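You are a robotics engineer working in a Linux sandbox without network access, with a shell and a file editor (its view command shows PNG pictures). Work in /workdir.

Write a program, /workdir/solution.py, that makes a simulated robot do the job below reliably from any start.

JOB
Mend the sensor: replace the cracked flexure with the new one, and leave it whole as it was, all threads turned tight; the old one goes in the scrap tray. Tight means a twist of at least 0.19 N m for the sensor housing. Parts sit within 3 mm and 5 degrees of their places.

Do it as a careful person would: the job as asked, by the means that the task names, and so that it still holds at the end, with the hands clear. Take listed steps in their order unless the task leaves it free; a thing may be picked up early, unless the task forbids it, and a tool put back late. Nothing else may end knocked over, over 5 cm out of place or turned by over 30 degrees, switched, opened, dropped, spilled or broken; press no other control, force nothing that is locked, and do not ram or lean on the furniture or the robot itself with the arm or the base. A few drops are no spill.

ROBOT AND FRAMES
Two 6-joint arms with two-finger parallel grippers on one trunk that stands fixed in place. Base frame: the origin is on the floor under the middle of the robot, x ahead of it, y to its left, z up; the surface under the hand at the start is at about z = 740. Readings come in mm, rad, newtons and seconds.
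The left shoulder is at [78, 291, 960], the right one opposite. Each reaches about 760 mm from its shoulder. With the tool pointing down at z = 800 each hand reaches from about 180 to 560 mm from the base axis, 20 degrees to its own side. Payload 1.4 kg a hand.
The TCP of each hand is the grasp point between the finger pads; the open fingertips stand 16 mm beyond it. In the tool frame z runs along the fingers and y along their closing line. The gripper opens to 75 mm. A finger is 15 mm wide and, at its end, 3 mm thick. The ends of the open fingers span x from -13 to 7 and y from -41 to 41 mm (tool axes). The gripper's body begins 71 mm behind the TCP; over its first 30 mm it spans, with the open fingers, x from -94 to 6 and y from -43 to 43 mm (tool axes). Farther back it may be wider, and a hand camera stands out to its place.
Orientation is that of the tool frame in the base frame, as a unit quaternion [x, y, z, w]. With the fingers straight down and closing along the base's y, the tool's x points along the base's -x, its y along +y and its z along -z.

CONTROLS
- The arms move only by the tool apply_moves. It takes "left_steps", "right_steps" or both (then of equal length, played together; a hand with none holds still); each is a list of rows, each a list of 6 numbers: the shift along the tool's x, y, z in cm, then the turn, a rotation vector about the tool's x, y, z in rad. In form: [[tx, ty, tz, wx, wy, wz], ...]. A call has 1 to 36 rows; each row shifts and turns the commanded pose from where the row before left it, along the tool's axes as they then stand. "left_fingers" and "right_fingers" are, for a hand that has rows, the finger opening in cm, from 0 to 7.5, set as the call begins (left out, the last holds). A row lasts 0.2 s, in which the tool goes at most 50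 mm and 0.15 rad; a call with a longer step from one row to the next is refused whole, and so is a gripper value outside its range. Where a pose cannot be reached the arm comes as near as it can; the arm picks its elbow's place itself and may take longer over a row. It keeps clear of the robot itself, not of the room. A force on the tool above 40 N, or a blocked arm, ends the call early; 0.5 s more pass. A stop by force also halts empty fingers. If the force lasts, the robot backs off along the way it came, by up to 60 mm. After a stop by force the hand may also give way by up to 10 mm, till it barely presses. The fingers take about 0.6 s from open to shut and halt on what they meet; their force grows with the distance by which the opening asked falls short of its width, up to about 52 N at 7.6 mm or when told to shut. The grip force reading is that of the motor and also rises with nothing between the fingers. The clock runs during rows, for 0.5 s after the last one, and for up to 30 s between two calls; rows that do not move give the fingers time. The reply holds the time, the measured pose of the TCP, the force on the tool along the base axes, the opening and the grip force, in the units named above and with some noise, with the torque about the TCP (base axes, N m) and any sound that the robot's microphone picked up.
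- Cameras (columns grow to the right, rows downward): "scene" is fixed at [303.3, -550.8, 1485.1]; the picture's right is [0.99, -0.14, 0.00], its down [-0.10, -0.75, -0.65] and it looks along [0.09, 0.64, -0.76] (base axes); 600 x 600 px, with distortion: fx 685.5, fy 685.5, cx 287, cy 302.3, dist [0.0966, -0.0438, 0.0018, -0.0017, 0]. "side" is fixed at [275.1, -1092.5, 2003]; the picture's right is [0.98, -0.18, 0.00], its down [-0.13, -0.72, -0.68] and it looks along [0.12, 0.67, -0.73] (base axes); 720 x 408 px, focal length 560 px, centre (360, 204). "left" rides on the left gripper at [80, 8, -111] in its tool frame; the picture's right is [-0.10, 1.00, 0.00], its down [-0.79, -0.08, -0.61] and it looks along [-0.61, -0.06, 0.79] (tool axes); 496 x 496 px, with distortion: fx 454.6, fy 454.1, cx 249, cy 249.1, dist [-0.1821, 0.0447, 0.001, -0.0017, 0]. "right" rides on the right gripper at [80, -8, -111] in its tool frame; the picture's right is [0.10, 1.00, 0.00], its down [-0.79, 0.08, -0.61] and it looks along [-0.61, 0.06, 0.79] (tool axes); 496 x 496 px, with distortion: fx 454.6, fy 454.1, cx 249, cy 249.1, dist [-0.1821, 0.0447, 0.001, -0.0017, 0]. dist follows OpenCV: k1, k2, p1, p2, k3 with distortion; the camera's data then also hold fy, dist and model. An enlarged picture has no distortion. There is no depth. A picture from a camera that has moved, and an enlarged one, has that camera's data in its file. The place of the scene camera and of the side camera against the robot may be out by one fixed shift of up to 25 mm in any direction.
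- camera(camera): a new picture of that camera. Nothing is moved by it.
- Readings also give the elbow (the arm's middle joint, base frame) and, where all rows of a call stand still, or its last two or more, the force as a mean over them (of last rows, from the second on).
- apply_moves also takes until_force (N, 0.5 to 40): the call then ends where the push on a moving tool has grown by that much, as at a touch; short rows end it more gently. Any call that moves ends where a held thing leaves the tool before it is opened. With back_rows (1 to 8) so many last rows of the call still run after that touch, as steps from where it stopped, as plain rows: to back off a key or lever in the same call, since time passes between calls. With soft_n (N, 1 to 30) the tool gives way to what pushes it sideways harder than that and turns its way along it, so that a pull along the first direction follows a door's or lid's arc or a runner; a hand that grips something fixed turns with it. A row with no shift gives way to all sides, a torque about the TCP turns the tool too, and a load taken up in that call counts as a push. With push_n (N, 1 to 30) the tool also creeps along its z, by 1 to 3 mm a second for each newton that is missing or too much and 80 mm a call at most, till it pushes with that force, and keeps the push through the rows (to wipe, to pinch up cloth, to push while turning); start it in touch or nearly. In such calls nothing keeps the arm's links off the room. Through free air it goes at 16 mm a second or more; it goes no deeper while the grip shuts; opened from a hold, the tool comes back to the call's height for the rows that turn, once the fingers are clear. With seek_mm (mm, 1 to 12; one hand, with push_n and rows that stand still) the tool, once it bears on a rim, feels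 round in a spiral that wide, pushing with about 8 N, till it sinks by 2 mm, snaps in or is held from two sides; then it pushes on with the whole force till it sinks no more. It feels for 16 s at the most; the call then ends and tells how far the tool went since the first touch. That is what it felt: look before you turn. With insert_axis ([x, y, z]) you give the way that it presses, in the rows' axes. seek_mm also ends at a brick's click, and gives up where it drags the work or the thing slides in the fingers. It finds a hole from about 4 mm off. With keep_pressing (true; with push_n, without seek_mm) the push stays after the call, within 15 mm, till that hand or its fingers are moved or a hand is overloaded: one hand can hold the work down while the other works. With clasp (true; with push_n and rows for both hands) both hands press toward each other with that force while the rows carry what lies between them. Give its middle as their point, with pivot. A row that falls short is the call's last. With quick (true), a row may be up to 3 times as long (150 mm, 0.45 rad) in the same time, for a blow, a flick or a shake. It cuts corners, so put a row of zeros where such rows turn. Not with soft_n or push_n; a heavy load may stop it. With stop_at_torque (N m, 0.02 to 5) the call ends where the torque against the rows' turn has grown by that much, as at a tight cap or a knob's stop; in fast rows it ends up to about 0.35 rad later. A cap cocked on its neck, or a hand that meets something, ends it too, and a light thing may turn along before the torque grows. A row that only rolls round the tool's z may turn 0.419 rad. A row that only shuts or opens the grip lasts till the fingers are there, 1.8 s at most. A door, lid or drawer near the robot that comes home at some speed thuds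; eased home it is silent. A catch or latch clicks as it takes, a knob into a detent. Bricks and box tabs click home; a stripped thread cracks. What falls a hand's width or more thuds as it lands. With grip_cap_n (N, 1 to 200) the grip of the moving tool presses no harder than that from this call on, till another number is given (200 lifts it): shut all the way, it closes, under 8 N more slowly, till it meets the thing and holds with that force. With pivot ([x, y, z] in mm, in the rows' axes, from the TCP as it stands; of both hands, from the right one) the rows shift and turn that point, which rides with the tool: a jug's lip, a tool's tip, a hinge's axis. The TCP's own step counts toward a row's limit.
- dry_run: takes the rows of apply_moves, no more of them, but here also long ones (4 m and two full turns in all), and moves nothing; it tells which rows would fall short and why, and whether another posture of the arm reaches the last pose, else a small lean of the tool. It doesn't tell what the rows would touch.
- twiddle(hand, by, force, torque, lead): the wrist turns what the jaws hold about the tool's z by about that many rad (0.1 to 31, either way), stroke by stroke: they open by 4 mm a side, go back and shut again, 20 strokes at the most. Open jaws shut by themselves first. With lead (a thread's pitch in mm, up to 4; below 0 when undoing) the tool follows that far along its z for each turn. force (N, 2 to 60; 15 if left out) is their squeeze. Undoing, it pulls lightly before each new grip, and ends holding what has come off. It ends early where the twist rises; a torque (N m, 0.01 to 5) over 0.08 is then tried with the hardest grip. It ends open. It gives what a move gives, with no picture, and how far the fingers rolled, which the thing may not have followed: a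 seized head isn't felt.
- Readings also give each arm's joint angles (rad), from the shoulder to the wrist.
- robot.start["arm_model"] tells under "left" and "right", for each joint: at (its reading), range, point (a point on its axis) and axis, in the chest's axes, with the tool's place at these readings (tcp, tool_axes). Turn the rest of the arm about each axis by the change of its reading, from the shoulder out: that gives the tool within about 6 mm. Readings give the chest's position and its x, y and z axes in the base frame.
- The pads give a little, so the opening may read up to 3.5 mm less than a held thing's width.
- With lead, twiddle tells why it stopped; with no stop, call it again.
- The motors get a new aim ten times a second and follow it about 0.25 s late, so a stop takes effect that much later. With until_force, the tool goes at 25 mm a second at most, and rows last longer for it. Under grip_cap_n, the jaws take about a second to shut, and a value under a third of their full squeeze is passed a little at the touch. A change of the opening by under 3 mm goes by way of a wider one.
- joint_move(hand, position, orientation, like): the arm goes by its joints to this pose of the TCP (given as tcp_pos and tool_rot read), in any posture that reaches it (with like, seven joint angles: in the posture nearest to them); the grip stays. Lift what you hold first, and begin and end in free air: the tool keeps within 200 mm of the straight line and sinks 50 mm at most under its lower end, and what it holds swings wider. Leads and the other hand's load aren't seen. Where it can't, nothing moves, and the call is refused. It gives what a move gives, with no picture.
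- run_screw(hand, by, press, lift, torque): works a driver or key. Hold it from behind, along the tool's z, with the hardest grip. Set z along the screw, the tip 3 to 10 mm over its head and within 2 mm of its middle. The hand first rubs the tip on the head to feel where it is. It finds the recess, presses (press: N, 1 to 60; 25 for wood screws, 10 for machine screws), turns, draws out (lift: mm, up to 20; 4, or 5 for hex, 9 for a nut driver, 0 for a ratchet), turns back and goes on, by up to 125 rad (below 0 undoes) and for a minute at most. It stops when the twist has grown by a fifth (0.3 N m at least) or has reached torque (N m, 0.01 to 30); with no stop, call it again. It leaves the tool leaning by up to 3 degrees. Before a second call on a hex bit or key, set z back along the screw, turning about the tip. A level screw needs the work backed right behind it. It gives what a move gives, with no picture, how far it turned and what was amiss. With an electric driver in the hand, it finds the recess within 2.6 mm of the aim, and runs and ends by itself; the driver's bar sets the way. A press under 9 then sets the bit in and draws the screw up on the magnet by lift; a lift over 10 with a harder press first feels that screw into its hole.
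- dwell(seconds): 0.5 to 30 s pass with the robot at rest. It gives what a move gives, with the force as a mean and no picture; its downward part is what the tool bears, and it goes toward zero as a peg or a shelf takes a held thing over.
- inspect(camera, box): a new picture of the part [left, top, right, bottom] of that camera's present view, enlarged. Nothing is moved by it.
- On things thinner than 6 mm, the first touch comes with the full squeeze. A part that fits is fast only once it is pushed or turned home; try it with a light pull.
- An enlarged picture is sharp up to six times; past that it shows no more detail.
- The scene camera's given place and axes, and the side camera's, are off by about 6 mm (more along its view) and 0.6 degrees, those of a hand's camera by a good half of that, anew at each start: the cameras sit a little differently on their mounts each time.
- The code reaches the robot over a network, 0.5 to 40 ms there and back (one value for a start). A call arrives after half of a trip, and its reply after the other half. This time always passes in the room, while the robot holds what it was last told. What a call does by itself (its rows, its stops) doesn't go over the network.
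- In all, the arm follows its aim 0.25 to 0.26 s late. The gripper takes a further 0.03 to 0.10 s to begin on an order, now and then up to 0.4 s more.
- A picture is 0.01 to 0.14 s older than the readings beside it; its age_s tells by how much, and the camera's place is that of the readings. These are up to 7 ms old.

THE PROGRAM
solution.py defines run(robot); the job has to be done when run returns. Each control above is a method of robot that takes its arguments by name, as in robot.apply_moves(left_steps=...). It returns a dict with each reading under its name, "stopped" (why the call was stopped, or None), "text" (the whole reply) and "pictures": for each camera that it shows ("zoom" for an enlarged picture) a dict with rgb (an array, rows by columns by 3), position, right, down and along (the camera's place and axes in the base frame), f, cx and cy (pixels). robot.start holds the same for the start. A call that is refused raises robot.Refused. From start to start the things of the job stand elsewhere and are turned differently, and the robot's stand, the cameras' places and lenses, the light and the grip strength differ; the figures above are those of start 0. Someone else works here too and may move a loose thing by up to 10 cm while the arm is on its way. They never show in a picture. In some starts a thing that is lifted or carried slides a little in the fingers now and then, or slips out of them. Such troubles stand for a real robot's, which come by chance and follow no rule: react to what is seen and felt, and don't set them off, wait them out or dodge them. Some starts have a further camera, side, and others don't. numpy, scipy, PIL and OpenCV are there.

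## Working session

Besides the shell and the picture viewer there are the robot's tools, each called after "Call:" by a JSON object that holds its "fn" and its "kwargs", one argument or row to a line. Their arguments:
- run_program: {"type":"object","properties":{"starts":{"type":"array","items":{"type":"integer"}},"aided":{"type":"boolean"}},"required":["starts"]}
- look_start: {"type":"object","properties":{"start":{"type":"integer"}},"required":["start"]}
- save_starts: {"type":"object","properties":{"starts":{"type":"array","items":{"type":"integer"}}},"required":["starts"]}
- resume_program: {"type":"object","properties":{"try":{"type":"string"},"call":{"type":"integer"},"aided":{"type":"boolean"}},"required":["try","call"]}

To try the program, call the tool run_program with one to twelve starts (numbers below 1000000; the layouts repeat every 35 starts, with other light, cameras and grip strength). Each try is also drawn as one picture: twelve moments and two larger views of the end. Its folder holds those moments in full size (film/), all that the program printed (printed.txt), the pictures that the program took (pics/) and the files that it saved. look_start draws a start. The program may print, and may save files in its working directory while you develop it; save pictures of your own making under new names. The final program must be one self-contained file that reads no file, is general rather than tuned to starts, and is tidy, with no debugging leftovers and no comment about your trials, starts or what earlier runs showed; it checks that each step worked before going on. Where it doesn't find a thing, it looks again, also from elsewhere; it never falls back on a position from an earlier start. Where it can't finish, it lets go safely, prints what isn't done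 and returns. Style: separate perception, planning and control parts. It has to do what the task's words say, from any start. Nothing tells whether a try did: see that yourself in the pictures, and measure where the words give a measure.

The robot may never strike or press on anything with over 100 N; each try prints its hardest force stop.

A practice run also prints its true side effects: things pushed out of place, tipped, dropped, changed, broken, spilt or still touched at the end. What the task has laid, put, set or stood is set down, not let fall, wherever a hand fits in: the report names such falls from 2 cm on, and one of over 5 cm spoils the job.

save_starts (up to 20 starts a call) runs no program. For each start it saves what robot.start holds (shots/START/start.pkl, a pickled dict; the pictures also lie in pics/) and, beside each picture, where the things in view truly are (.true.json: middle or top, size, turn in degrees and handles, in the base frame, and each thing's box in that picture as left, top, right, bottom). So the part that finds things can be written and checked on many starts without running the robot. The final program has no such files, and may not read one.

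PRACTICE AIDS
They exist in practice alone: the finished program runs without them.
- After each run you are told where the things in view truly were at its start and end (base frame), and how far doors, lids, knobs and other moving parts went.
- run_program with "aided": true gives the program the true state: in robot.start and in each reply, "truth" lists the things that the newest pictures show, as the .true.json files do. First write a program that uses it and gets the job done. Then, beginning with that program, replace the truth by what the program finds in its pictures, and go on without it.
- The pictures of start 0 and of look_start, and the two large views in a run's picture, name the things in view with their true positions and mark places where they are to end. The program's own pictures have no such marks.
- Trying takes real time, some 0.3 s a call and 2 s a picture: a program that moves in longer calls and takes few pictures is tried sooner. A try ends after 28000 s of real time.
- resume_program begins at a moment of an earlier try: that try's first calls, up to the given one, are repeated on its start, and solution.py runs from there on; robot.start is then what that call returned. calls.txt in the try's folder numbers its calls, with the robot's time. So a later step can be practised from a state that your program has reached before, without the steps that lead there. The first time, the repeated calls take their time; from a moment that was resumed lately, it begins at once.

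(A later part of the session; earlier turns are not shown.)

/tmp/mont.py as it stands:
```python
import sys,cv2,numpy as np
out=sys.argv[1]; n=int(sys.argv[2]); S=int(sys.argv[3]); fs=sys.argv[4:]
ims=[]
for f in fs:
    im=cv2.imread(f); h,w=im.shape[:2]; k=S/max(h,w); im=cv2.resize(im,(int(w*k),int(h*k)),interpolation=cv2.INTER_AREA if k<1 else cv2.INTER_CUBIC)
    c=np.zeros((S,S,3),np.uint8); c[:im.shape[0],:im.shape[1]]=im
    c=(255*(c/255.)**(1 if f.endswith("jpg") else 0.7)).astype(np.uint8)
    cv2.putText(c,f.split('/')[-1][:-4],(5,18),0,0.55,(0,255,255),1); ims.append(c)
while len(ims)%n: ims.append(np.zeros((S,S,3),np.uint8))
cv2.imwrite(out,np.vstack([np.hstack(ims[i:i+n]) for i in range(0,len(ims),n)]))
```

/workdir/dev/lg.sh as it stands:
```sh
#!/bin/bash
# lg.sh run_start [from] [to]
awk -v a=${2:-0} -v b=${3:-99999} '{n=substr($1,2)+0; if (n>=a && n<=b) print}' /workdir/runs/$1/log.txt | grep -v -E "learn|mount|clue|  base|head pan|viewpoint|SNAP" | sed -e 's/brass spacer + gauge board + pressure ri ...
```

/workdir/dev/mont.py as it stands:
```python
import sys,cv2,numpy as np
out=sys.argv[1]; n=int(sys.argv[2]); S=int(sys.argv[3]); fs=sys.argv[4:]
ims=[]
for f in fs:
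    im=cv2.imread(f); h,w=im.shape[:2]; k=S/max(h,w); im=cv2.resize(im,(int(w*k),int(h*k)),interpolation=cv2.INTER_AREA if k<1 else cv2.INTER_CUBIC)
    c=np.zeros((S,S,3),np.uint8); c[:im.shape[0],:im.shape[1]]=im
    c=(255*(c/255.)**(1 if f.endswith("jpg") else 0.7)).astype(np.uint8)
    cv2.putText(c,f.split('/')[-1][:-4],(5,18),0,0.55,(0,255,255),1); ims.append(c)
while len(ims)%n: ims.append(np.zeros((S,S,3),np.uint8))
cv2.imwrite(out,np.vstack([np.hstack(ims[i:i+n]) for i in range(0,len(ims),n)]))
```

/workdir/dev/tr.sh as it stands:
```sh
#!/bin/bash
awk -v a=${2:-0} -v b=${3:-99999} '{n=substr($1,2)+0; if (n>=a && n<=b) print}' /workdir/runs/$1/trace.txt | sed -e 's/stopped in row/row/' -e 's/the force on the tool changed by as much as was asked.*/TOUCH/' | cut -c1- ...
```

View /workdir/runs/045_start154/film.png

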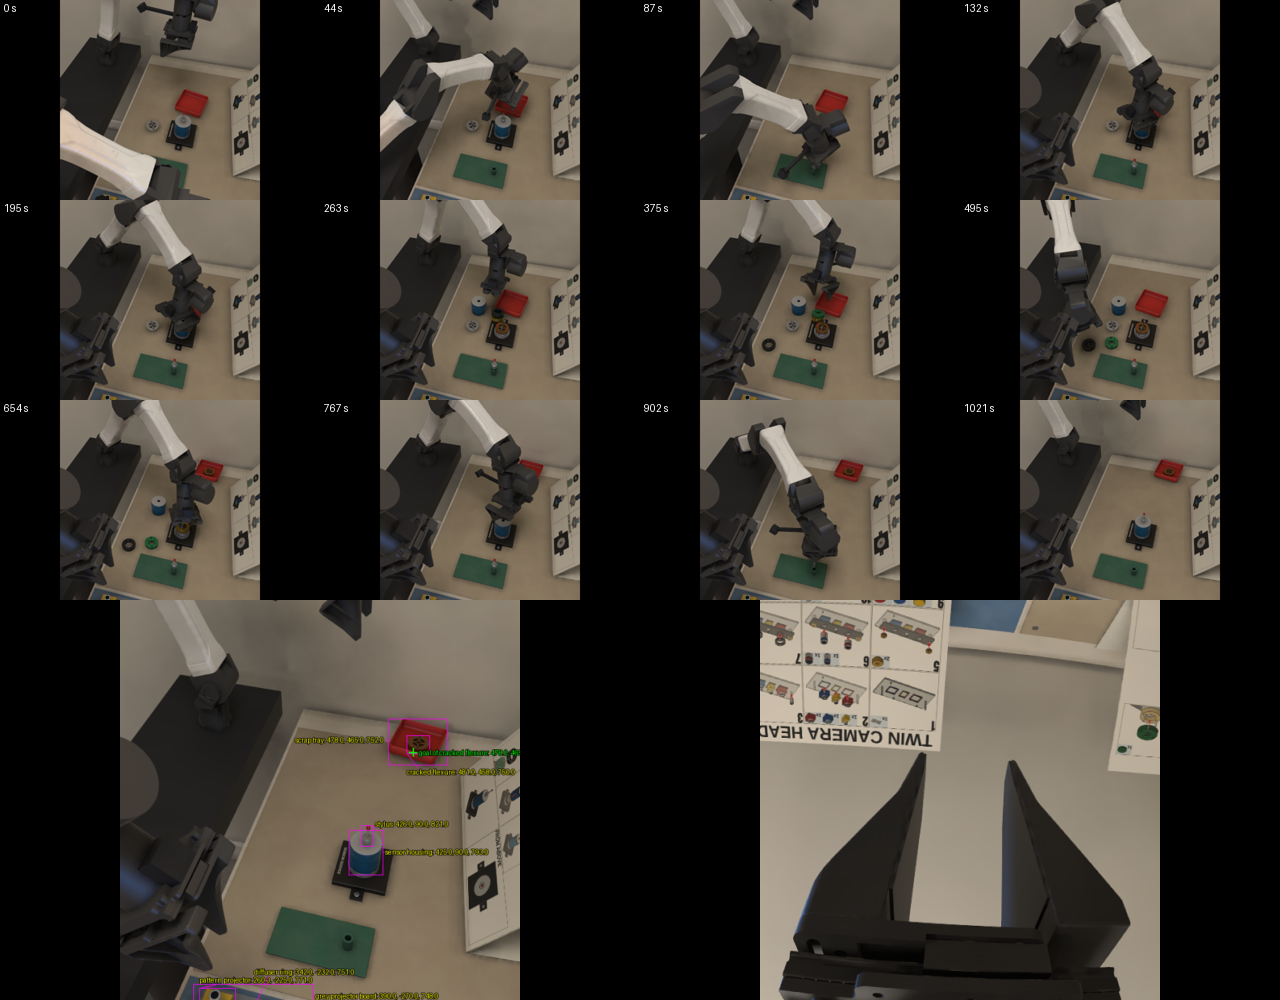

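```bash
cd /workdir; W=250 dev/tr.sh 045_start154 330 352; W=190 dev/lg.sh 045_start154 312 356 | grep -v STEP; ls runs/045_start154/dbg | awk -F_ '$1>=315 && $1<=356' | tr '\n' ' '
```

```text
[331 595s] l n=2  p=[378.5 348.4 763.7] lag=[-1.2  0.3 -0.7  0.3  0.4  0.2] yaw=51 F=[2.7, -1.2, -1.7] T=[0.04, 0.03, 0.04] gap=62.1  
[332 596s] l n=2  p=[379.3 349.  765.2] lag=[-0.6  0.8  0.1  0.3 -0.1  0.3] yaw=51 F=[2.5, -1.0, -2.0] T=[0.04, -0.01, 0.05] gap=62.1  
[333 598s] l n=5 p_cap_n=40 fingers=0 p=[379.2 348.5 765.3] lag=[-0.7  0.3  0.1  0.3  0.2  0.2] yaw=51 F=[1.6, 0.6, -0.3] T=[0.01, -0.01, -0.01] gap=49.1  
[334 600s] l n=5 l_force=15 p=[378.5 347.7 780.9] lag=[-1.4 -0.6 -1.4  0.3  0.4  0.2] yaw=51 F=[-0.6, -0.4, -3.5] T=[0.03, -0.05, 0.01] gap=49.1  
[337 605s] l n=20  p=[437.7  97.6 866.8] lag=[-1.7  0.6 -1.   0.6  0.1  0.1] yaw=-51 F=[-3.0, 2.0, -0.7] T=[0.0, -0.01, 0.02] gap=49.1  
[339 607s] l n=3  p=[443.1  93.5 856. ] lag=[-1.7  1.3 -0.1  0.8  0.5  0.3] yaw=-53 F=[-0.9, -0.6, 0.3] T=[0.05, 0.0, 0.0] gap=48.9  
[341 609s] l n=3  p=[442.4  94.  846.6] lag=[-0.7  0.1 -0.3  1.2  0.4 -0.2] yaw=-52 F=[2.0, -0.6, -0.2] T=[0.02, 0.02, 0.04] gap=25.4 row 3 (left hand): the held thing left the tool; the commanded pose is now the measured one 
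[343 610s] l n=3  p=[442.7  94.1 846.3] lag=[ 0.3  0.1 -0.2  0.  -0.1  0.1] yaw=-52 F=[2.9, -1.1, 1.5] T=[0.12, 0.13, 0.04] gap=10.5  
[345 616s] l n=20  p=[479.4 372.4 793.8] lag=[ 5.6 -9.7  6.6 -2.8 -1.5 -1.1] yaw=-23 F=[-3.6, -3.7, 8.7] T=[-0.17, 0.2, 0.03] gap=11.1  
[346 618s] l n=15 l_force=8 p=[479.3 379.2 775.4] lag=[-0.2  6.8 21.6  2.   0.3  0.7] yaw=-22 F=[2.9, 1.1, -2.3] T=[0.04, -0.01, 0.02] gap=0.0 row 7 (left hand): the held thing left the tool; the commanded pose is now the measured one 
[347 620s] l n=3 fingers=6.2 p=[480.1 378.6 776.2] lag=[ 0.7 -0.6  0.8 -0.6 -0.3 -0.3] yaw=-22 F=[-0.8, -0.5, -0.5] T=[0.0, -0.01, -0.02] gap=62.6  
[348 621s] l n=5  p=[453.2 392.6 815.8] lag=[ 1.1  1.1  0.2  0.  -0.3  0.5] yaw=-22 F=[3.1, 0.0, -1.9] T=[0.08, -0.04, 0.06] gap=62.6  
[351 625s] l n=11 fingers=7.5 p=[374.9 365.  923.3] lag=[ 1.   0.5  1.2 -0.1 -0.4 -0.6] yaw=10 F=[-3.1, -0.6, 0.0] T=[-0.02, -0.06, -0.05] gap=74.8  
[312] observe NEW 0.89 224 [ 0.93 -0.7 -0.25 -0.87 -0.29 0.02] 
[312] seated NEW [ 0.07 -0.3 0.25 -1.02 -0.01 -0.34]
[312] grasp S 0.25 left 11.46
[315] observe S 0.85 164 [ 1.12 -0.37 -0.82 0.42 -0.77 -1.57] 
[317] observe S 0.15 29 [-6.05 3.83 -0.53 4. 1.15 4.48] 
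[317] !!! TROUBLE the S is not where it was 
[323] observe S 0.90 172 [-0.3 -0.71 0.97 0.36 -0.35 2.56] 
[323] grasp S 1.42 left 20.05
[326] observe S 0.85 164 [0.85 0.31 0.91 0.58 0.36 0.97] 
[328] observe S 0.89 171 [-0.61 1.2 -0.63 -0.26 -0.33 0.05] 
[330] observe S 0.81 155 [-0.24 -0.66 0.32 -0.08 0. -0.87] 
[332] at grasp [ 0.45 0.21 -0.15 -0.12 -0.63 0.06]
[335] hold S 0.80 132 [ 0.18 0.13 -0.54 -0.38 0.34 -0.49]
[335] site S 0.54 ('base', ([446.13, 88.49, 784. ]), (3.141592653589793))
[338] hold S 0.75 134 [ 2.45 -0.32 4.77 -0.51 2.73 -2.52]
[340] hold S 0.78 140 [ 2.91 0.35 -1.18 -0.45 12.76 2. ]
[341] !!! TROUBLE the left hand was stopped: stopped in row 3 (left hand): the held thing left the tool; the commanded pose is now the measured one 
[343] site S 3.52 ('table', ([481.13, 378.49, 740. ]), (3.6651914291880923))
[355] observe S 0.86 165 [-1.69 -0.51 0.83 -0.36 0.09 1.69] 
[355] grasp S 0.89 left 20.05
0315_171_base.jpg 0315_172_observe.jpg 0317_173_nobase.jpg 0317_174_observe.jpg 0320_175_base.jpg 0320_176_clue.jpg 0323_177_nobase.jpg 0323_178_clue.jpg 0323_179_observe.jpg 0326_180_nobase.jpg 0326_181_observe.jpg 0328_182_nobase.jpg 0328_183_observe.jpg 0330_184_nobase.jpg 0330_185_observe.jpg 0335_186_held.jpg 0335_187_nobase.jpg 0338_188_held.jpg 0338_189_base.jpg 0340_190_held.jpg 0340_191_base.jpg 0342_192_recover.jpg 0349_193_lost.jpg 0352_194_nobase.jpg 0352_195_clue.jpg 0355_196_nobase.jpg 0355_197_clue.jpg 0355_198_observe.jpg 
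```

```bash
cd /workdir; d=runs/045_start154/dbg; python dev/mont.py /tmp/m.png 3 600 $d/0338_188_held.jpg $d/0340_190_held.jpg $d/0342_192_recover.jpg $d/0349_193_lost.jpg $d/0352_195_clue.jpg $d/0355_198_observe.jpg
```

```text
(no output)
```

View /tmp/m.png

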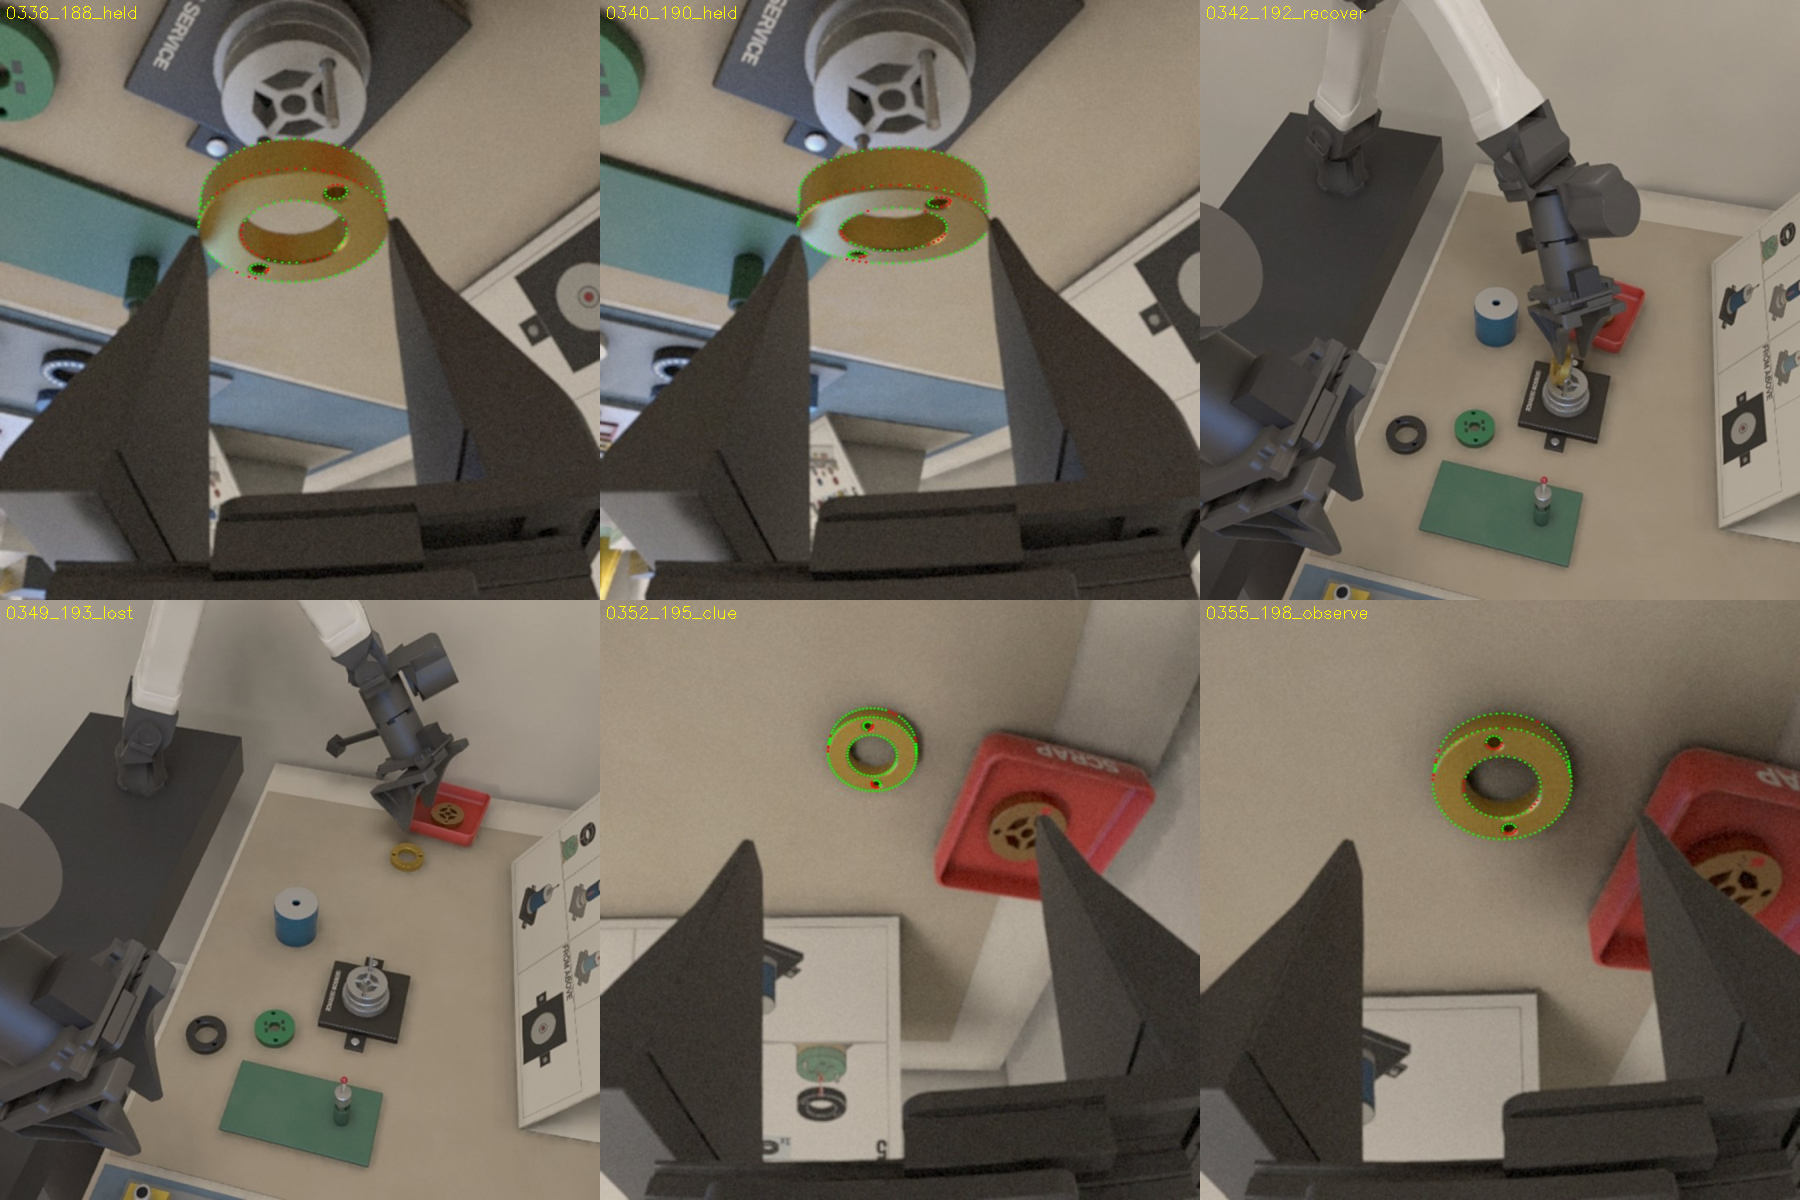

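```bash
cd /workdir; cat src/b_parts.py | sed -n 1,133p
```

```text
# =========================================================================== things

TABLE = 740.0
PIN_SPACING = 19.7
PIN_TOP = 76.0
THREAD_LENGTH, LEAD = 4.6, 1.5 / (2 * np.pi)  # LEAD: the housing's rise for each rad


def round_mark(radius, z, xy=(0, 0)):
    """Points and outward normals of a level circle."""
    out = circle(1.0, int(np.clip(radius * 3, 14, 80)))
    return out * radius + [*xy, z], out


def polygon_mark(corners, z, step=1.8):
    """Points and outward normals of a level polygon whose corners go round to the left."""
    corners, points, normals = np.c_[corners, np.full(len(corners), z)], [], []
    for a, b in zip(corners, np.roll(corners, -1, 0)):
        count = max(1, int(norm(b - a) / step))
        points.append(a + (np.arange(count)[:, None] + 0.5) / count * (b - a))
        normals.append(np.tile(unit(np.cross(b - a, UP)), (count, 1)))
    return np.vstack(points), np.vstack(normals)


def joined(marks):
    return np.vstack([m[0] for m in marks]), np.vstack([m[1] for m in marks])


def rectangle(x, y, centre=(0, 0)):
    return np.array([(x, y), (-x, y), (-x, -y), (x, -y)]) + centre


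class Part:
    """A part of the sensor, with its origin in the middle of its underside.

    seat is its height over the table when fitted, body the cylinder that the fingers take,
    tip how high over the origin the fingertips end, marks the edges on the body's ends.
    """

    def __init__(self, name, seat, colour, body, marks, tip, more=(), pinned=False):
        self.name, self.seat, self.colour, self.body, self.tip, self.pinned = name, seat, colour, body, tip, pinned
        self.solids, self.marks = [body, *more], marks
        self.height, self.middle = max(solid.high for solid in self.solids), (body.low + body.high) / 2 * UP

    @property
    def prone(self):
        """The part's pose on its side, with its body over the origin and its foot towards x."""
        foot = min(self.solids, key=lambda solid: solid.low)
        slope = np.arctan2(self.body.radius - foot.radius, foot.high)
        return pose(self.body.radius * UP) @ self.tilted(slope - np.pi / 2)

    def tilted(self, angle):
        """The part's pose with its middle at the origin, turned about y."""
        return pose(R=rot([0, angle, 0])) @ pose(-self.middle)

    def overturned(self, T):
        """The pose T with top and underside changed over."""
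        return T @ pose(self.middle) @ self.tilted(np.pi)


def ring(name, seat, colour, height, bore, pattern=(), tip=3.0):
    holes = [(bore, (0, 0)), (2.65, (0, -PIN_SPACING)), (2.65, (0, PIN_SPACING))]
    marks = [round_mark(radius, z, xy) for z in (0, height) for radius, xy in holes]
    marks += [polygon_mark(corners, height) for corners in pattern]
    return Part(name, seat, colour, Cylinder(25.15, 0, height), marks, tip, pinned=True)


WINDOW = np.array([(7.3, 1.9), (14.6, 1.9), (10.6, 10.6), (1.9, 14.6), (1.9, 7.3)])
WINDOWS = [WINDOW @ rot(k * np.pi / 2 * UP)[:2, :2] for k in range(4)]
GAUGES = [rectangle(2, 3, centre) for centre in rectangle(10.5, 5)]

OLD = ring("cracked flexure", 32, "warm", 12, 4.45, WINDOWS)
NEW = ring("new flexure", 32, "pale", 12, 4.45, WINDOWS)
SPACER = ring("brass spacer", 44, "warm", 10, 14.0, tip=4.5)
GAUGE = ring("gauge board", 54, "green", 12, 7.2, GAUGES)
CLAMP = ring("pressure ring", 66, "plain", 10.4, 14.0)
HOUSING = Part("housing", 24, "blue", Cylinder(29.3, 0, 58.3), [round_mark(5.6, 58.3), round_mark(26, 0)], tip=31.5)
RUBY = Ball(3.7, 84.1, 91.5)
STYLUS = Part("stylus", 36, "ruby", Cylinder(9, 46.4, 62), [], tip=48,
              more=[Cylinder(4, 0, 46.4), Cylinder(2, 62, 84.5), RUBY])
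AS_FOUND = [OLD, SPACER, GAUGE, CLAMP, HOUSING, STYLUS]
MENDED = [NEW, SPACER, GAUGE, CLAMP, HOUSING, STYLUS]

# The base's frame lies on the table, with y through its two tabs and its two pins, and x away from the robot.
PLATE = [Box((-50, -50, 0), (50, 50, 11.8), 0.9), Box((-11.85, 45, 0), (11.85, 72.65, 3.7), 0.6),
         Box((-11.85, -72.65, 0), (11.85, -45, 3.7), 0.6)]
PLATE_OUTLINE = [(50, -50), (50, 50), (12, 50), (12, 72.5), (-12, 72.5), (-12, 50),
                 (-50, 50), (-50, -50), (-12, -50), (-12, -72.5), (12, -72.5), (12, -50)]
COLLAR = Cylinder(29.2, 12, 24)
BOSS = Cylinder(25.5, 24, 31.6)
PINS = [Cylinder(2, 32, PIN_TOP - 2, (0, side * PIN_SPACING)) for side in (-1, 1)]

TRAY_FLOOR, TRAY_WALL = 4.0, 25.0
TRAY = [Box((-55, -55, 0), (55, 55, TRAY_FLOOR)),
        Box((-55, -55, 0), (-51, 55, TRAY_WALL)), Box((51, -55, 0), (55, 55, TRAY_WALL)),
        Box((-55, -55, 0), (55, -51, TRAY_WALL)), Box((-55, 51, 0), (55, 55, TRAY_WALL))]
SPARES = Box((-85, -45, 0), (85, 45, 6))
SOCKET, SOCKET_BORE = Cylinder(8.5, 6, 36, (45, 0)), 4.9


def stacked(parts, origin):
    """The solids and marks of parts that sit as in the sensor, measured from the height origin."""
    if HOUSING in parts:
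        parts = parts[parts.index(HOUSING):]
    solids = [solid.shifted(part.seat - origin) for part in parts for solid in part.solids]
    marks = [(P + (part.seat - origin) * UP, out) for part in parts for P, out in part.marks]
    return solids, marks


class Pile:
    """One part, or several on top of each other.

    T is the pose of the lowest (None while it is lost), depth how far the pile must rise to come free of
    what it sits in, hints the sites where it may be if lost. A fallen pile may lie anyhow.
    """

    def __init__(self, parts, T, depth=0.0, hints=(), fallen=False):
        self.parts, self.foot, self.T, self.depth = list(parts), parts[0], T, depth
        self.hints, self.fallen, self.misses = list(hints), fallen, 0
        self.solids, self.marks = stacked(self.parts, self.foot.seat)
        self.height = max(solid.high for solid in self.solids)
        self.width = 2 * self.foot.body.radius
        self.opening = min(75.0, self.width + (12 if fallen else 16))
        self.name = " + ".join(part.name for part in parts)

    def place_of(self, part):
        """The pose of a part in the pile's frame."""
        return pose((part.seat - self.foot.seat) * UP)

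    def hull(self, grow=0.0):
        return np.vstack([solid.hull(grow) for solid in self.solids])
```

```bash
cd /workdir; n=$(grep -n "TROUBLE" runs/045_start150/log.txt | head -1 | cut -d: -f1); W=150 dev/lg.sh 045_start150 | grep -E -B3 -A3 "TROUBLE" | grep -v STEP | head -60
```

```text
[173] grasp STACK 2.05 left -11.46
[176] observe STACK 0.78 195 [ 0.36 0.01 -2.03 2.22 -2.55 -3.44] 
[178] observe STACK 0.63 156 [ 6.17 4.28 0.06 7.75 -12.27 3.31] 
[178] !!! TROUBLE the STACK lies otherwise than was thought 
[178] grasp STACK 2.95 left -28.65
[181] observe STACK 0.84 161 [-0.26 -0.69 2.34 -0.42 -0.79 -5.27] 
--
[197] hold STACK 0.76 154 [-0.84 0.17 0.77 0.13 -1.05 -1.08]
[203] lowered 15.59 [ 4.28 4.57 15.59 2.86 -2.98 -0.66]
[206] hold STACK 0.78 155 [-0.74 -0.45 1.31 0.92 -0.42 -0.5 ]
[206] !!! TROUBLE the S has slid out of the fingers 
[209] hold G + C 0.74 130 [ 0. -0.07 0.05 0.28 0.2 0.09]
[209] site G + C 100.00 None
[209] site G + C 100.00 None
[209] site G + C 100.00 None
[209] !!! TROUBLE there is no room for the G + C 
[212] hold G + C 0.74 131 [-0. -0.07 0.05 0.22 0.06 0.16]
[212] site G + C 100.00 None
[212] site G + C 100.00 None
[212] site G + C 100.00 None
[212] !!! TROUBLE there is no room for the G + C 
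[215] hold G + C 0.74 131 [ 0.02 -0.03 0.01 0.16 0.04 0.08]
[215] site G + C 100.00 None
[215] site G + C 100.00 None
[215] site G + C 100.00 None
[215] !!! TROUBLE there is no room for the G + C 
[217] site G + C 3.42 ('table', ([382.3 , 346.22, 740. ]), (1.0471975511965976))
[222] lowered 6.38 [-1.29 3.35 6.38 1.75 -0.17 0.06]
```

```bash
cd /workdir; W=190 dev/lg.sh 045_start150 186 262 | grep -v "at grasp" | cut -c1-170 | head -50; ls runs/045_start150/states | sort -n | tr '\n' ' '; d=runs/045_start150/dbg; python dev/mont.py /tmp/m.png 4 480 $d/0176_*observe.jpg $d/0178_*observe.jpg $d/0197_*held.jpg $d/0206_*held.jpg $d/0207_*recover.jpg $d/0209_*held.jpg $(ls $d/*lost.jpg | head -1)
```

```text
[192] hold STACK 0.73 152 [ 4.43 2.02 1.67 -1.53 6.63 -3.18]
[192] === STEP ['NEW'] [('stylus', ([ 385.9, -128.8, 749.1])), ('housing', ([269.2, 121.6, 741.6])), ('OLD', ([401.3, 192.7, 743. ]))] ['STACK', None]
[192] site STACK 1.41 ('base', ([382.3 , 41.22, 784. ]), (0.0))
[195] hold STACK 0.70 145 [-1.18 0.32 0.74 0.21 -0.67 -0.31]
[197] hold STACK 0.76 154 [-0.84 0.17 0.77 0.13 -1.05 -1.08]
[203] lowered 15.59 [ 4.28 4.57 15.59 2.86 -2.98 -0.66]
[206] hold STACK 0.78 155 [-0.74 -0.45 1.31 0.92 -0.42 -0.5 ]
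[206] !!! TROUBLE the S has slid out of the fingers 
[209] hold G + C 0.74 130 [ 0. -0.07 0.05 0.28 0.2 0.09]
[209] === STEP ['NEW'] [('stylus', ([ 385.9, -128.8, 749.1])), ('housing', ([269.2, 121.6, 741.6])), ('OLD', ([401.3, 192.7, 743. ])), ('S', None)] ['G + C', None]
[209] site G + C 100.00 None
[209] site G + C 100.00 None
[209] site G + C 100.00 None
[209] !!! TROUBLE there is no room for the G + C 
[212] hold G + C 0.74 131 [-0. -0.07 0.05 0.22 0.06 0.16]
[212] === STEP ['NEW'] [('stylus', ([ 385.9, -128.8, 749.1])), ('housing', ([269.2, 121.6, 741.6])), ('OLD', ([401.3, 192.7, 743. ])), ('S', None)] ['G + C', None]
[212] site G + C 100.00 None
[212] site G + C 100.00 None
[212] site G + C 100.00 None
[212] !!! TROUBLE there is no room for the G + C 
[215] hold G + C 0.74 131 [ 0.02 -0.03 0.01 0.16 0.04 0.08]
[215] === STEP ['NEW'] [('stylus', ([ 385.9, -128.8, 749.1])), ('housing', ([269.2, 121.6, 741.6])), ('OLD', ([401.3, 192.7, 743. ])), ('S', None)] ['G + C', None]
[215] site G + C 100.00 None
[215] site G + C 100.00 None
[215] site G + C 100.00 None
[215] !!! TROUBLE there is no room for the G + C 
[217] site G + C 3.42 ('table', ([382.3 , 346.22, 740. ]), (1.0471975511965976))
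[222] lowered 6.38 [-1.29 3.35 6.38 1.75 -0.17 0.06]
[225] === STEP ['NEW'] [('stylus', ([ 385.9, -128.8, 749.1])), ('housing', ([269.2, 121.6, 741.6])), ('OLD', ([401.3, 192.7, 743. ])), ('S', None), ('C', None), ('G', Non
[231] observe C 0.83 160 [-0.93 -1.22 1.61 -0.14 -1.35 -0.32] 
[231] === STEP ['NEW'] [('stylus', ([ 385.9, -128.8, 749.1])), ('housing', ([269.2, 121.6, 741.6])), ('OLD', ([401.3, 192.7, 743. ])), ('S', None), ('C', ([378. , 350. , 
[231] grasp C 100.00 None None
[231] grasp C 4.24 left 11.46
[234] observe C 0.86 166 [ 0.46 -1.01 -0.23 -0.36 -0.06 -0.01] 
[236] observe C 0.85 164 [-0.08 0.27 0.53 0.28 -0.09 -1.88] 
[238] observe C 0.88 168 [-0.46 0.82 0.53 -0.04 0.14 1.73] 
[243] hold C 0.81 131 [-0.61 0. -1.1 0.23 0.2 0.75]
[243] === STEP ['NEW'] [('stylus', ([ 385.9, -128.8, 749.1])), ('housing', ([269.2, 121.6, 741.6])), ('OLD', ([401.3, 192.7, 743. ])), ('S', None), ('G', None)] ['C', Non
[243] site C 100.00 None
[243] site C 2.85 ('table', ([282.3 , 266.22, 740. ]), (2.0943951023931953))
[246] hold C 0.88 141 [-0.15 -0.08 0.13 -0.42 -0.03 -1.02]
[248] lowered 1.25 [-0.83 0.13 1.25 -0.07 0.16 0.37]
[251] observe C 0.93 178 [ 0.69 -0.37 -0.34 0.66 0.09 -0.48] 
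[251] === STEP ['NEW'] [('stylus', ([ 385.9, -128.8, 749.1])), ('housing', ([269.2, 121.6, 741.6])), ('OLD', ([401.3, 192.7, 743. ])), ('S', None), ('G', None), ('C', ([2
[257] observe G 0.82 175 [-0.87 -0.46 2.05 -0.29 -0.26 -0.1 ] 
0.pkl 20.pkl 31.pkl 41.pkl 89.pkl 97.pkl 110.pkl 118.pkl 139.pkl 147.pkl 162.pkl 173.pkl 178.pkl 192.pkl 209.pkl 212.pkl 215.pkl 225.pkl 231.pkl 243.pkl 251.pkl 263.pkl 276.pkl 289.pkl 302.pkl 313.pkl 325.pkl 337.pkl 351.pkl 362.pkl 411.pkl 424.pkl 435.pkl 438.pkl 
```

View /tmp/m.png

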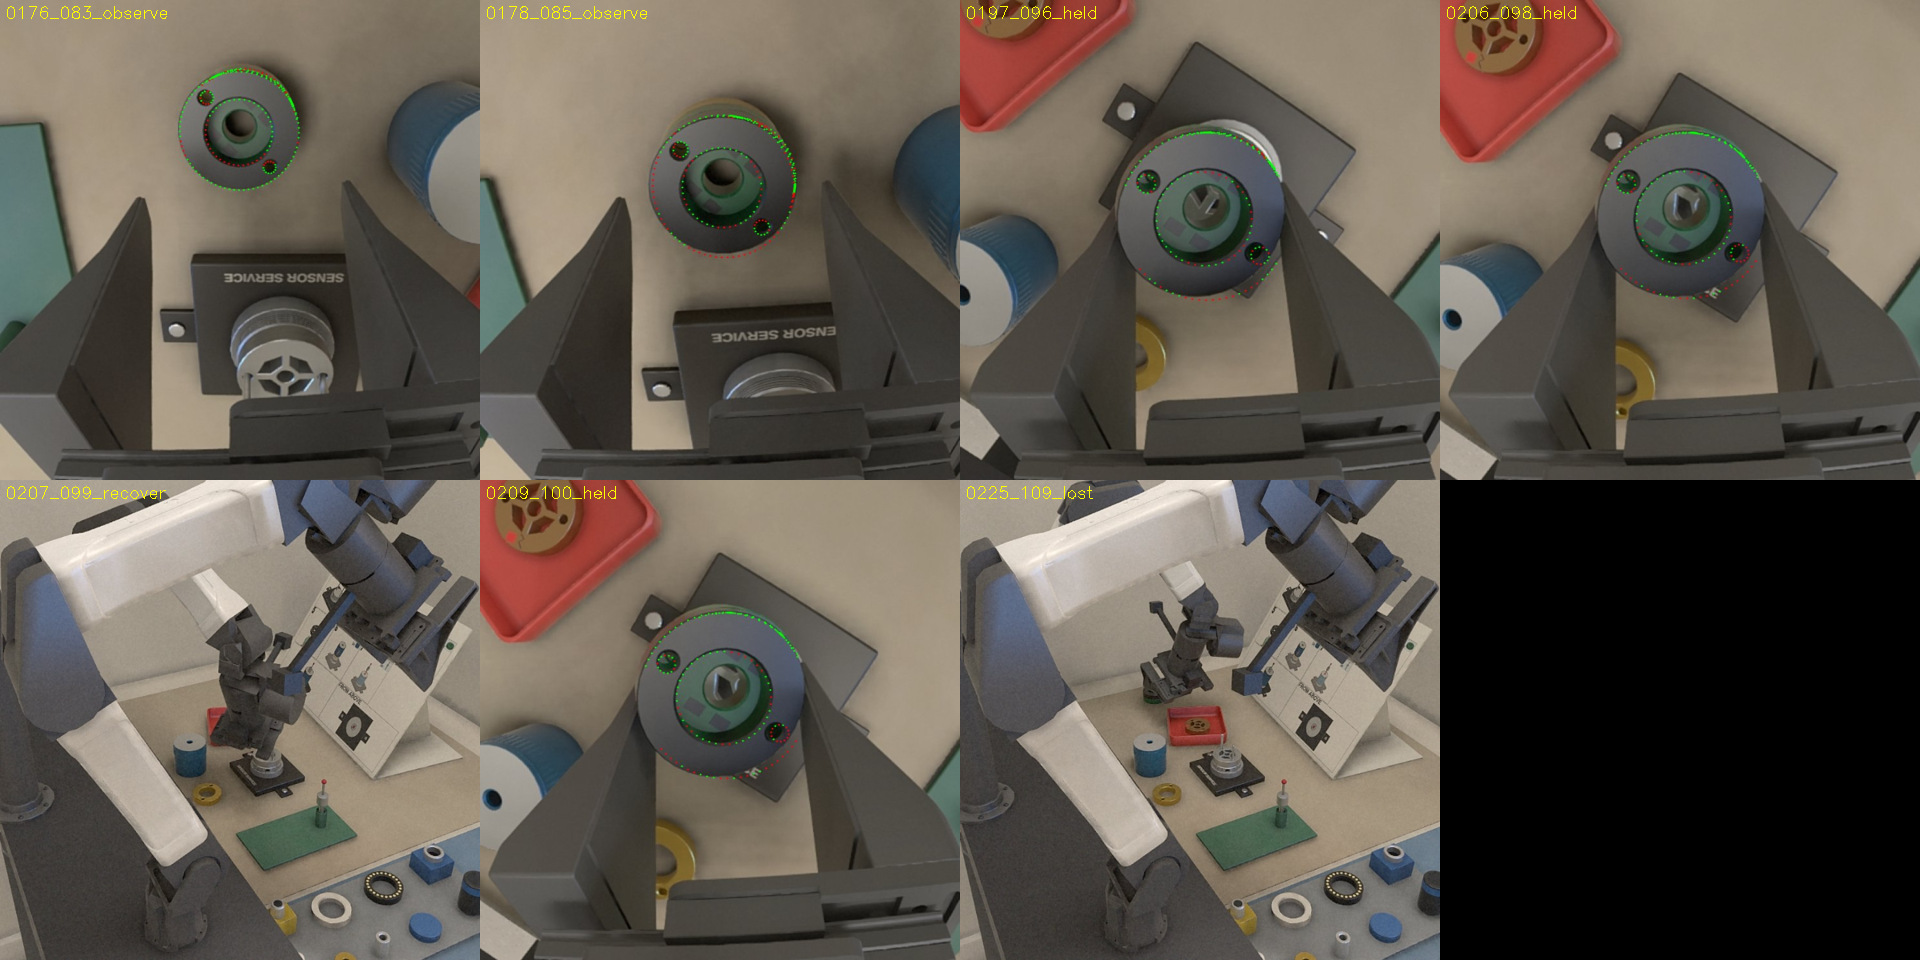

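```bash
cd /workdir; W=150 dev/lg.sh 045_start150 95 192 | grep -E "grasp|site S|hold STACK|observe STACK" ; echo; for d in runs/0{35,37,39,44,45}_start*; do grep -h "grasp brass spacer + gauge" $d/log.txt | grep -v None | awk '{print $NF}'; done | sort -n | uniq -c; W=200 dev/tr.sh 045_start150 182 192
```

```text
[97] grasp STACK 100.00 None None
[97] grasp STACK 3.17 right 31.51
[107] at grasp [-0.1 0.55 0.06 0.07 -0.24 0.22]
[110] hold STACK 0.75 140 [-0.76 0.18 -0.26 0.21 -0.66 0.29]
[110] site STACK 100.00 None
[110] site STACK 2.26 ('table', ([257.3 , 21.22, 740. ]), (2.2689280275926285))
[113] hold STACK 0.76 141 [ 0.62 0.08 -0.21 0.62 -0.45 1.25]
[118] observe STACK 0.76 202 [ 3.37 -2.12 0.89 -0.68 -0.26 4.14] 
[118] grasp OLD 2.88 left 11.46
[136] at grasp [ 0.84 0.43 0.35 0.07 -0.02 0.59]
[147] grasp NEW 0.30 left 20.05
[159] at grasp [ 0.64 0.41 1.28 0.15 0.15 -0.01]
[173] grasp STACK 2.05 left -11.46
[176] observe STACK 0.78 195 [ 0.36 0.01 -2.03 2.22 -2.55 -3.44] 
[178] observe STACK 0.63 156 [ 6.17 4.28 0.06 7.75 -12.27 3.31] 
[178] grasp STACK 2.95 left -28.65
[181] observe STACK 0.84 161 [-0.26 -0.69 2.34 -0.42 -0.79 -5.27] 
[183] observe STACK 0.72 105 [-0.18 0.53 -0.37 -0.1 0.19 1.84] 
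[185] observe STACK 0.72 169 [-2.26 2.54 3.8 6.16 2.8 1.62] 
[189] at grasp [-1.22 -0.9 1.43 0.04 0.68 0.26]
[192] hold STACK 0.73 152 [ 4.43 2.02 1.67 -1.53 6.63 -3.18]
[192] site STACK 1.41 ('base', ([382.3 , 41.22, 784. ]), (0.0))

      1 -28.65
      2 -11.46
      4 -0.00
     84 11.46
     20 20.05
      5 31.51
      2 40.11
[182 331s] l n=5 l_force=12 p=[269.7  14.8 792. ] lag=[-0.4  0.9  1.1 -0.   0.5  0.5] yaw=-10 F=[-0.1, 0.6, 1.6] T=[0.04, 0.03, 0.04] gap=66.5  
[184 333s] l n=7 l_force=12 p=[262.7  19.8 767.1] lag=[-1.2  0.1  3.4 -0.1  0.4 -0.3] yaw=-8 F=[-0.4, 2.8, 6.6] T=[-0.18, -0.01, 0.01] gap=66.2  
[186 335s] l n=2  p=[262.9  17.9 769.9] lag=[-1.  -2.1  5.8 -1.1  0.6  0. ] yaw=-7 F=[-0.4, 2.0, 10.8] T=[-0.35, -0.07, 0.04] gap=66.2  
[187 336s] l n=2  p=[262.1  18.7 769.2] lag=[-1.2 -4.1  7.9 -1.6  0.9  0.5] yaw=-7 F=[8.1, -4.8, 14.4] T=[-0.5, -0.05, 0.17] gap=66.2  
[188 337s] l n=2  p=[262.3  18.6 769. ] lag=[-1.3 -6.2  9.9 -2.1  1.4  0.9] yaw=-7 F=[3.8, -1.7, 16.4] T=[-0.62, -0.1, 0.16] gap=66.2  
[189 338s] l n=2  p=[261.1  19.7 768.5] lag=[-2.5 -7.  11.3 -2.   2.   1.1] yaw=-7 F=[6.6, -4.3, 18.6] T=[-0.69, -0.1, 0.19] gap=66.2  
[190 340s] l n=5 p_cap_n=40 fingers=0 p=[261.1  16.7 766.3] lag=[ -2.6 -10.1   9.2  -2.6   1.7   1.3] yaw=-7 F=[4.7, -2.8, 16.7] T=[-0.59, -0.08, 0.17] gap=49.8  
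[191 341s] l n=5 l_force=15 p=[263.6  24.2 770.4] lag=[ 0.3 -2.8 -3.7 -0.9  0.3  0.5] yaw=-7 F=[2.6, -2.4, -2.7] T=[-0.09, 0.01, 0.01] gap=49.8  
```

```bash
cd /workdir; for s in 153 155 158; do echo == $s; W=140 dev/lg.sh 045_start$s | grep -v -E "STEP|at grasp" | grep -B5 -A4 "TROUBLE" | head -48; done
```

```text
== 153
[115] site STACK 2.33 ('table', ([318.47, 279.7 , 740. ]), (0.8726646259971648))
[118] hold STACK 0.70 125 [-0.11 -0.07 -0.05 -0.06 -0.27 1.03]
[120] lowered 0.82 [-0.88 0.5 0.82 0.06 0.01 -0.18]
[123] observe STACK 0.74 201 [-1.28 1.39 0.08 -0.28 -0.41 -0.51] 
[123] grasp OLD 0.88 left 11.46
[133] !!! TROUBLE the left hand was stopped: stopped in row 14 (left hand): the held thing left the tool; the commanded pose is now the meas
[144] observe OLD 0.94 239 [-0.59 0.3 0.44 -0.37 0.43 -0.12] 
[144] grasp OLD 0.20 left 11.46
[147] observe OLD 0.91 230 [ 0.05 0.59 -0.18 2.11 -0.47 0.71] 
[149] observe OLD 0.87 220 [ 0.02 0.27 0.16 -0.03 0.32 -0.01] 
== 155
[199] observe STACK 0.88 229 [ 0.82 0.02 -0.42 1.85 -1.04 -0.35] 
[201] observe STACK 0.91 229 [-0.41 -0.49 -0.73 -0.91 -0.12 -0.36] 
[203] observe STACK 0.87 249 [-2.01 1.15 1.5 0.81 1.59 -1.26] 
[209] hold STACK 0.88 160 [-0.54 0.06 0.51 0.19 -1.67 0.09]
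[209] site STACK 0.43 ('base', ([381.12, -24.49, 784. ]), (0.0))
[211] !!! TROUBLE the right hand was stopped: stopped in row 12 (right hand): the held thing left the tool; the commanded pose is now the me
[222] observe C 0.86 166 [-1.3 -0.81 1.7 -0.84 -0.67 1.51] 
[225] observe G 0.93 52 [-0.38 -0.28 0.82 0.35 0.25 -0.02] 
[228] observe S 0.78 53 [ -3.22 -3.21 15.39 16.08 -28.21 52.09] 
[228] grasp C 100.00 None None
--
[243] hold C 0.83 133 [ 0.05 -0.09 -0.04 0.04 0.03 -0.26]
[245] lowered 0.29 [-1.24 -0.28 0.29 0.01 -0.16 0.48]
[248] observe C 0.87 167 [ 0.02 0.44 -0.29 0.62 0.64 -1.71] 
[248] grasp S 1.56 right -0.00
[251] observe S 0.84 46 [ -2.3 1.67 3.06 31.79 15.38 -71.75] 
[251] !!! TROUBLE the S lies otherwise than was thought 
[251] grasp S 4.02 right -11.46
[254] observe S 0.94 50 [ 1.37 -3.48 1.61 -45.6 -29.62 76.33] 
[254] !!! TROUBLE the S lies otherwise than was thought 
[254] grasp S 3.14 right -28.65
[257] observe S 0.93 25 [ 0.96 1.72 -0.02 -45.05 -29.96 68.88] 
[257] !!! TROUBLE the S is not where it was 
[257] grasp G 100.00 None None
[257] grasp G 6.68 right 31.51
[260] observe G 0.83 177 [ 1.75 0.19 -2.53 -0.5 -1.28 -2.56] 
[262] observe G 0.85 181 [-0.11 -0.19 0.48 -0.16 -0.04 0.1 ] 
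== 158
[73] stroke 14.00 -0.05 
[78] stroke 17.51 -0.13 
[79] pull -0.01
[85] stroke 21.01 -0.03 
[86] pull 10.71
[87] !!! TROUBLE the right hand was stopped: stopped in row 8 (right hand): the held thing left the tool; the commanded pose is now the meas
[125] observe housing 0.83 161 [ 0.85 4.46 -4.66 0.39 -0.16 -2.94] 
[125] grasp housing 100.00 None None
[125] grasp housing 2.28 right 11.46
[128] observe housing 0.77 147 [-1.09 1.67 -0.48 -0.36 -0.07 0.13] 
```

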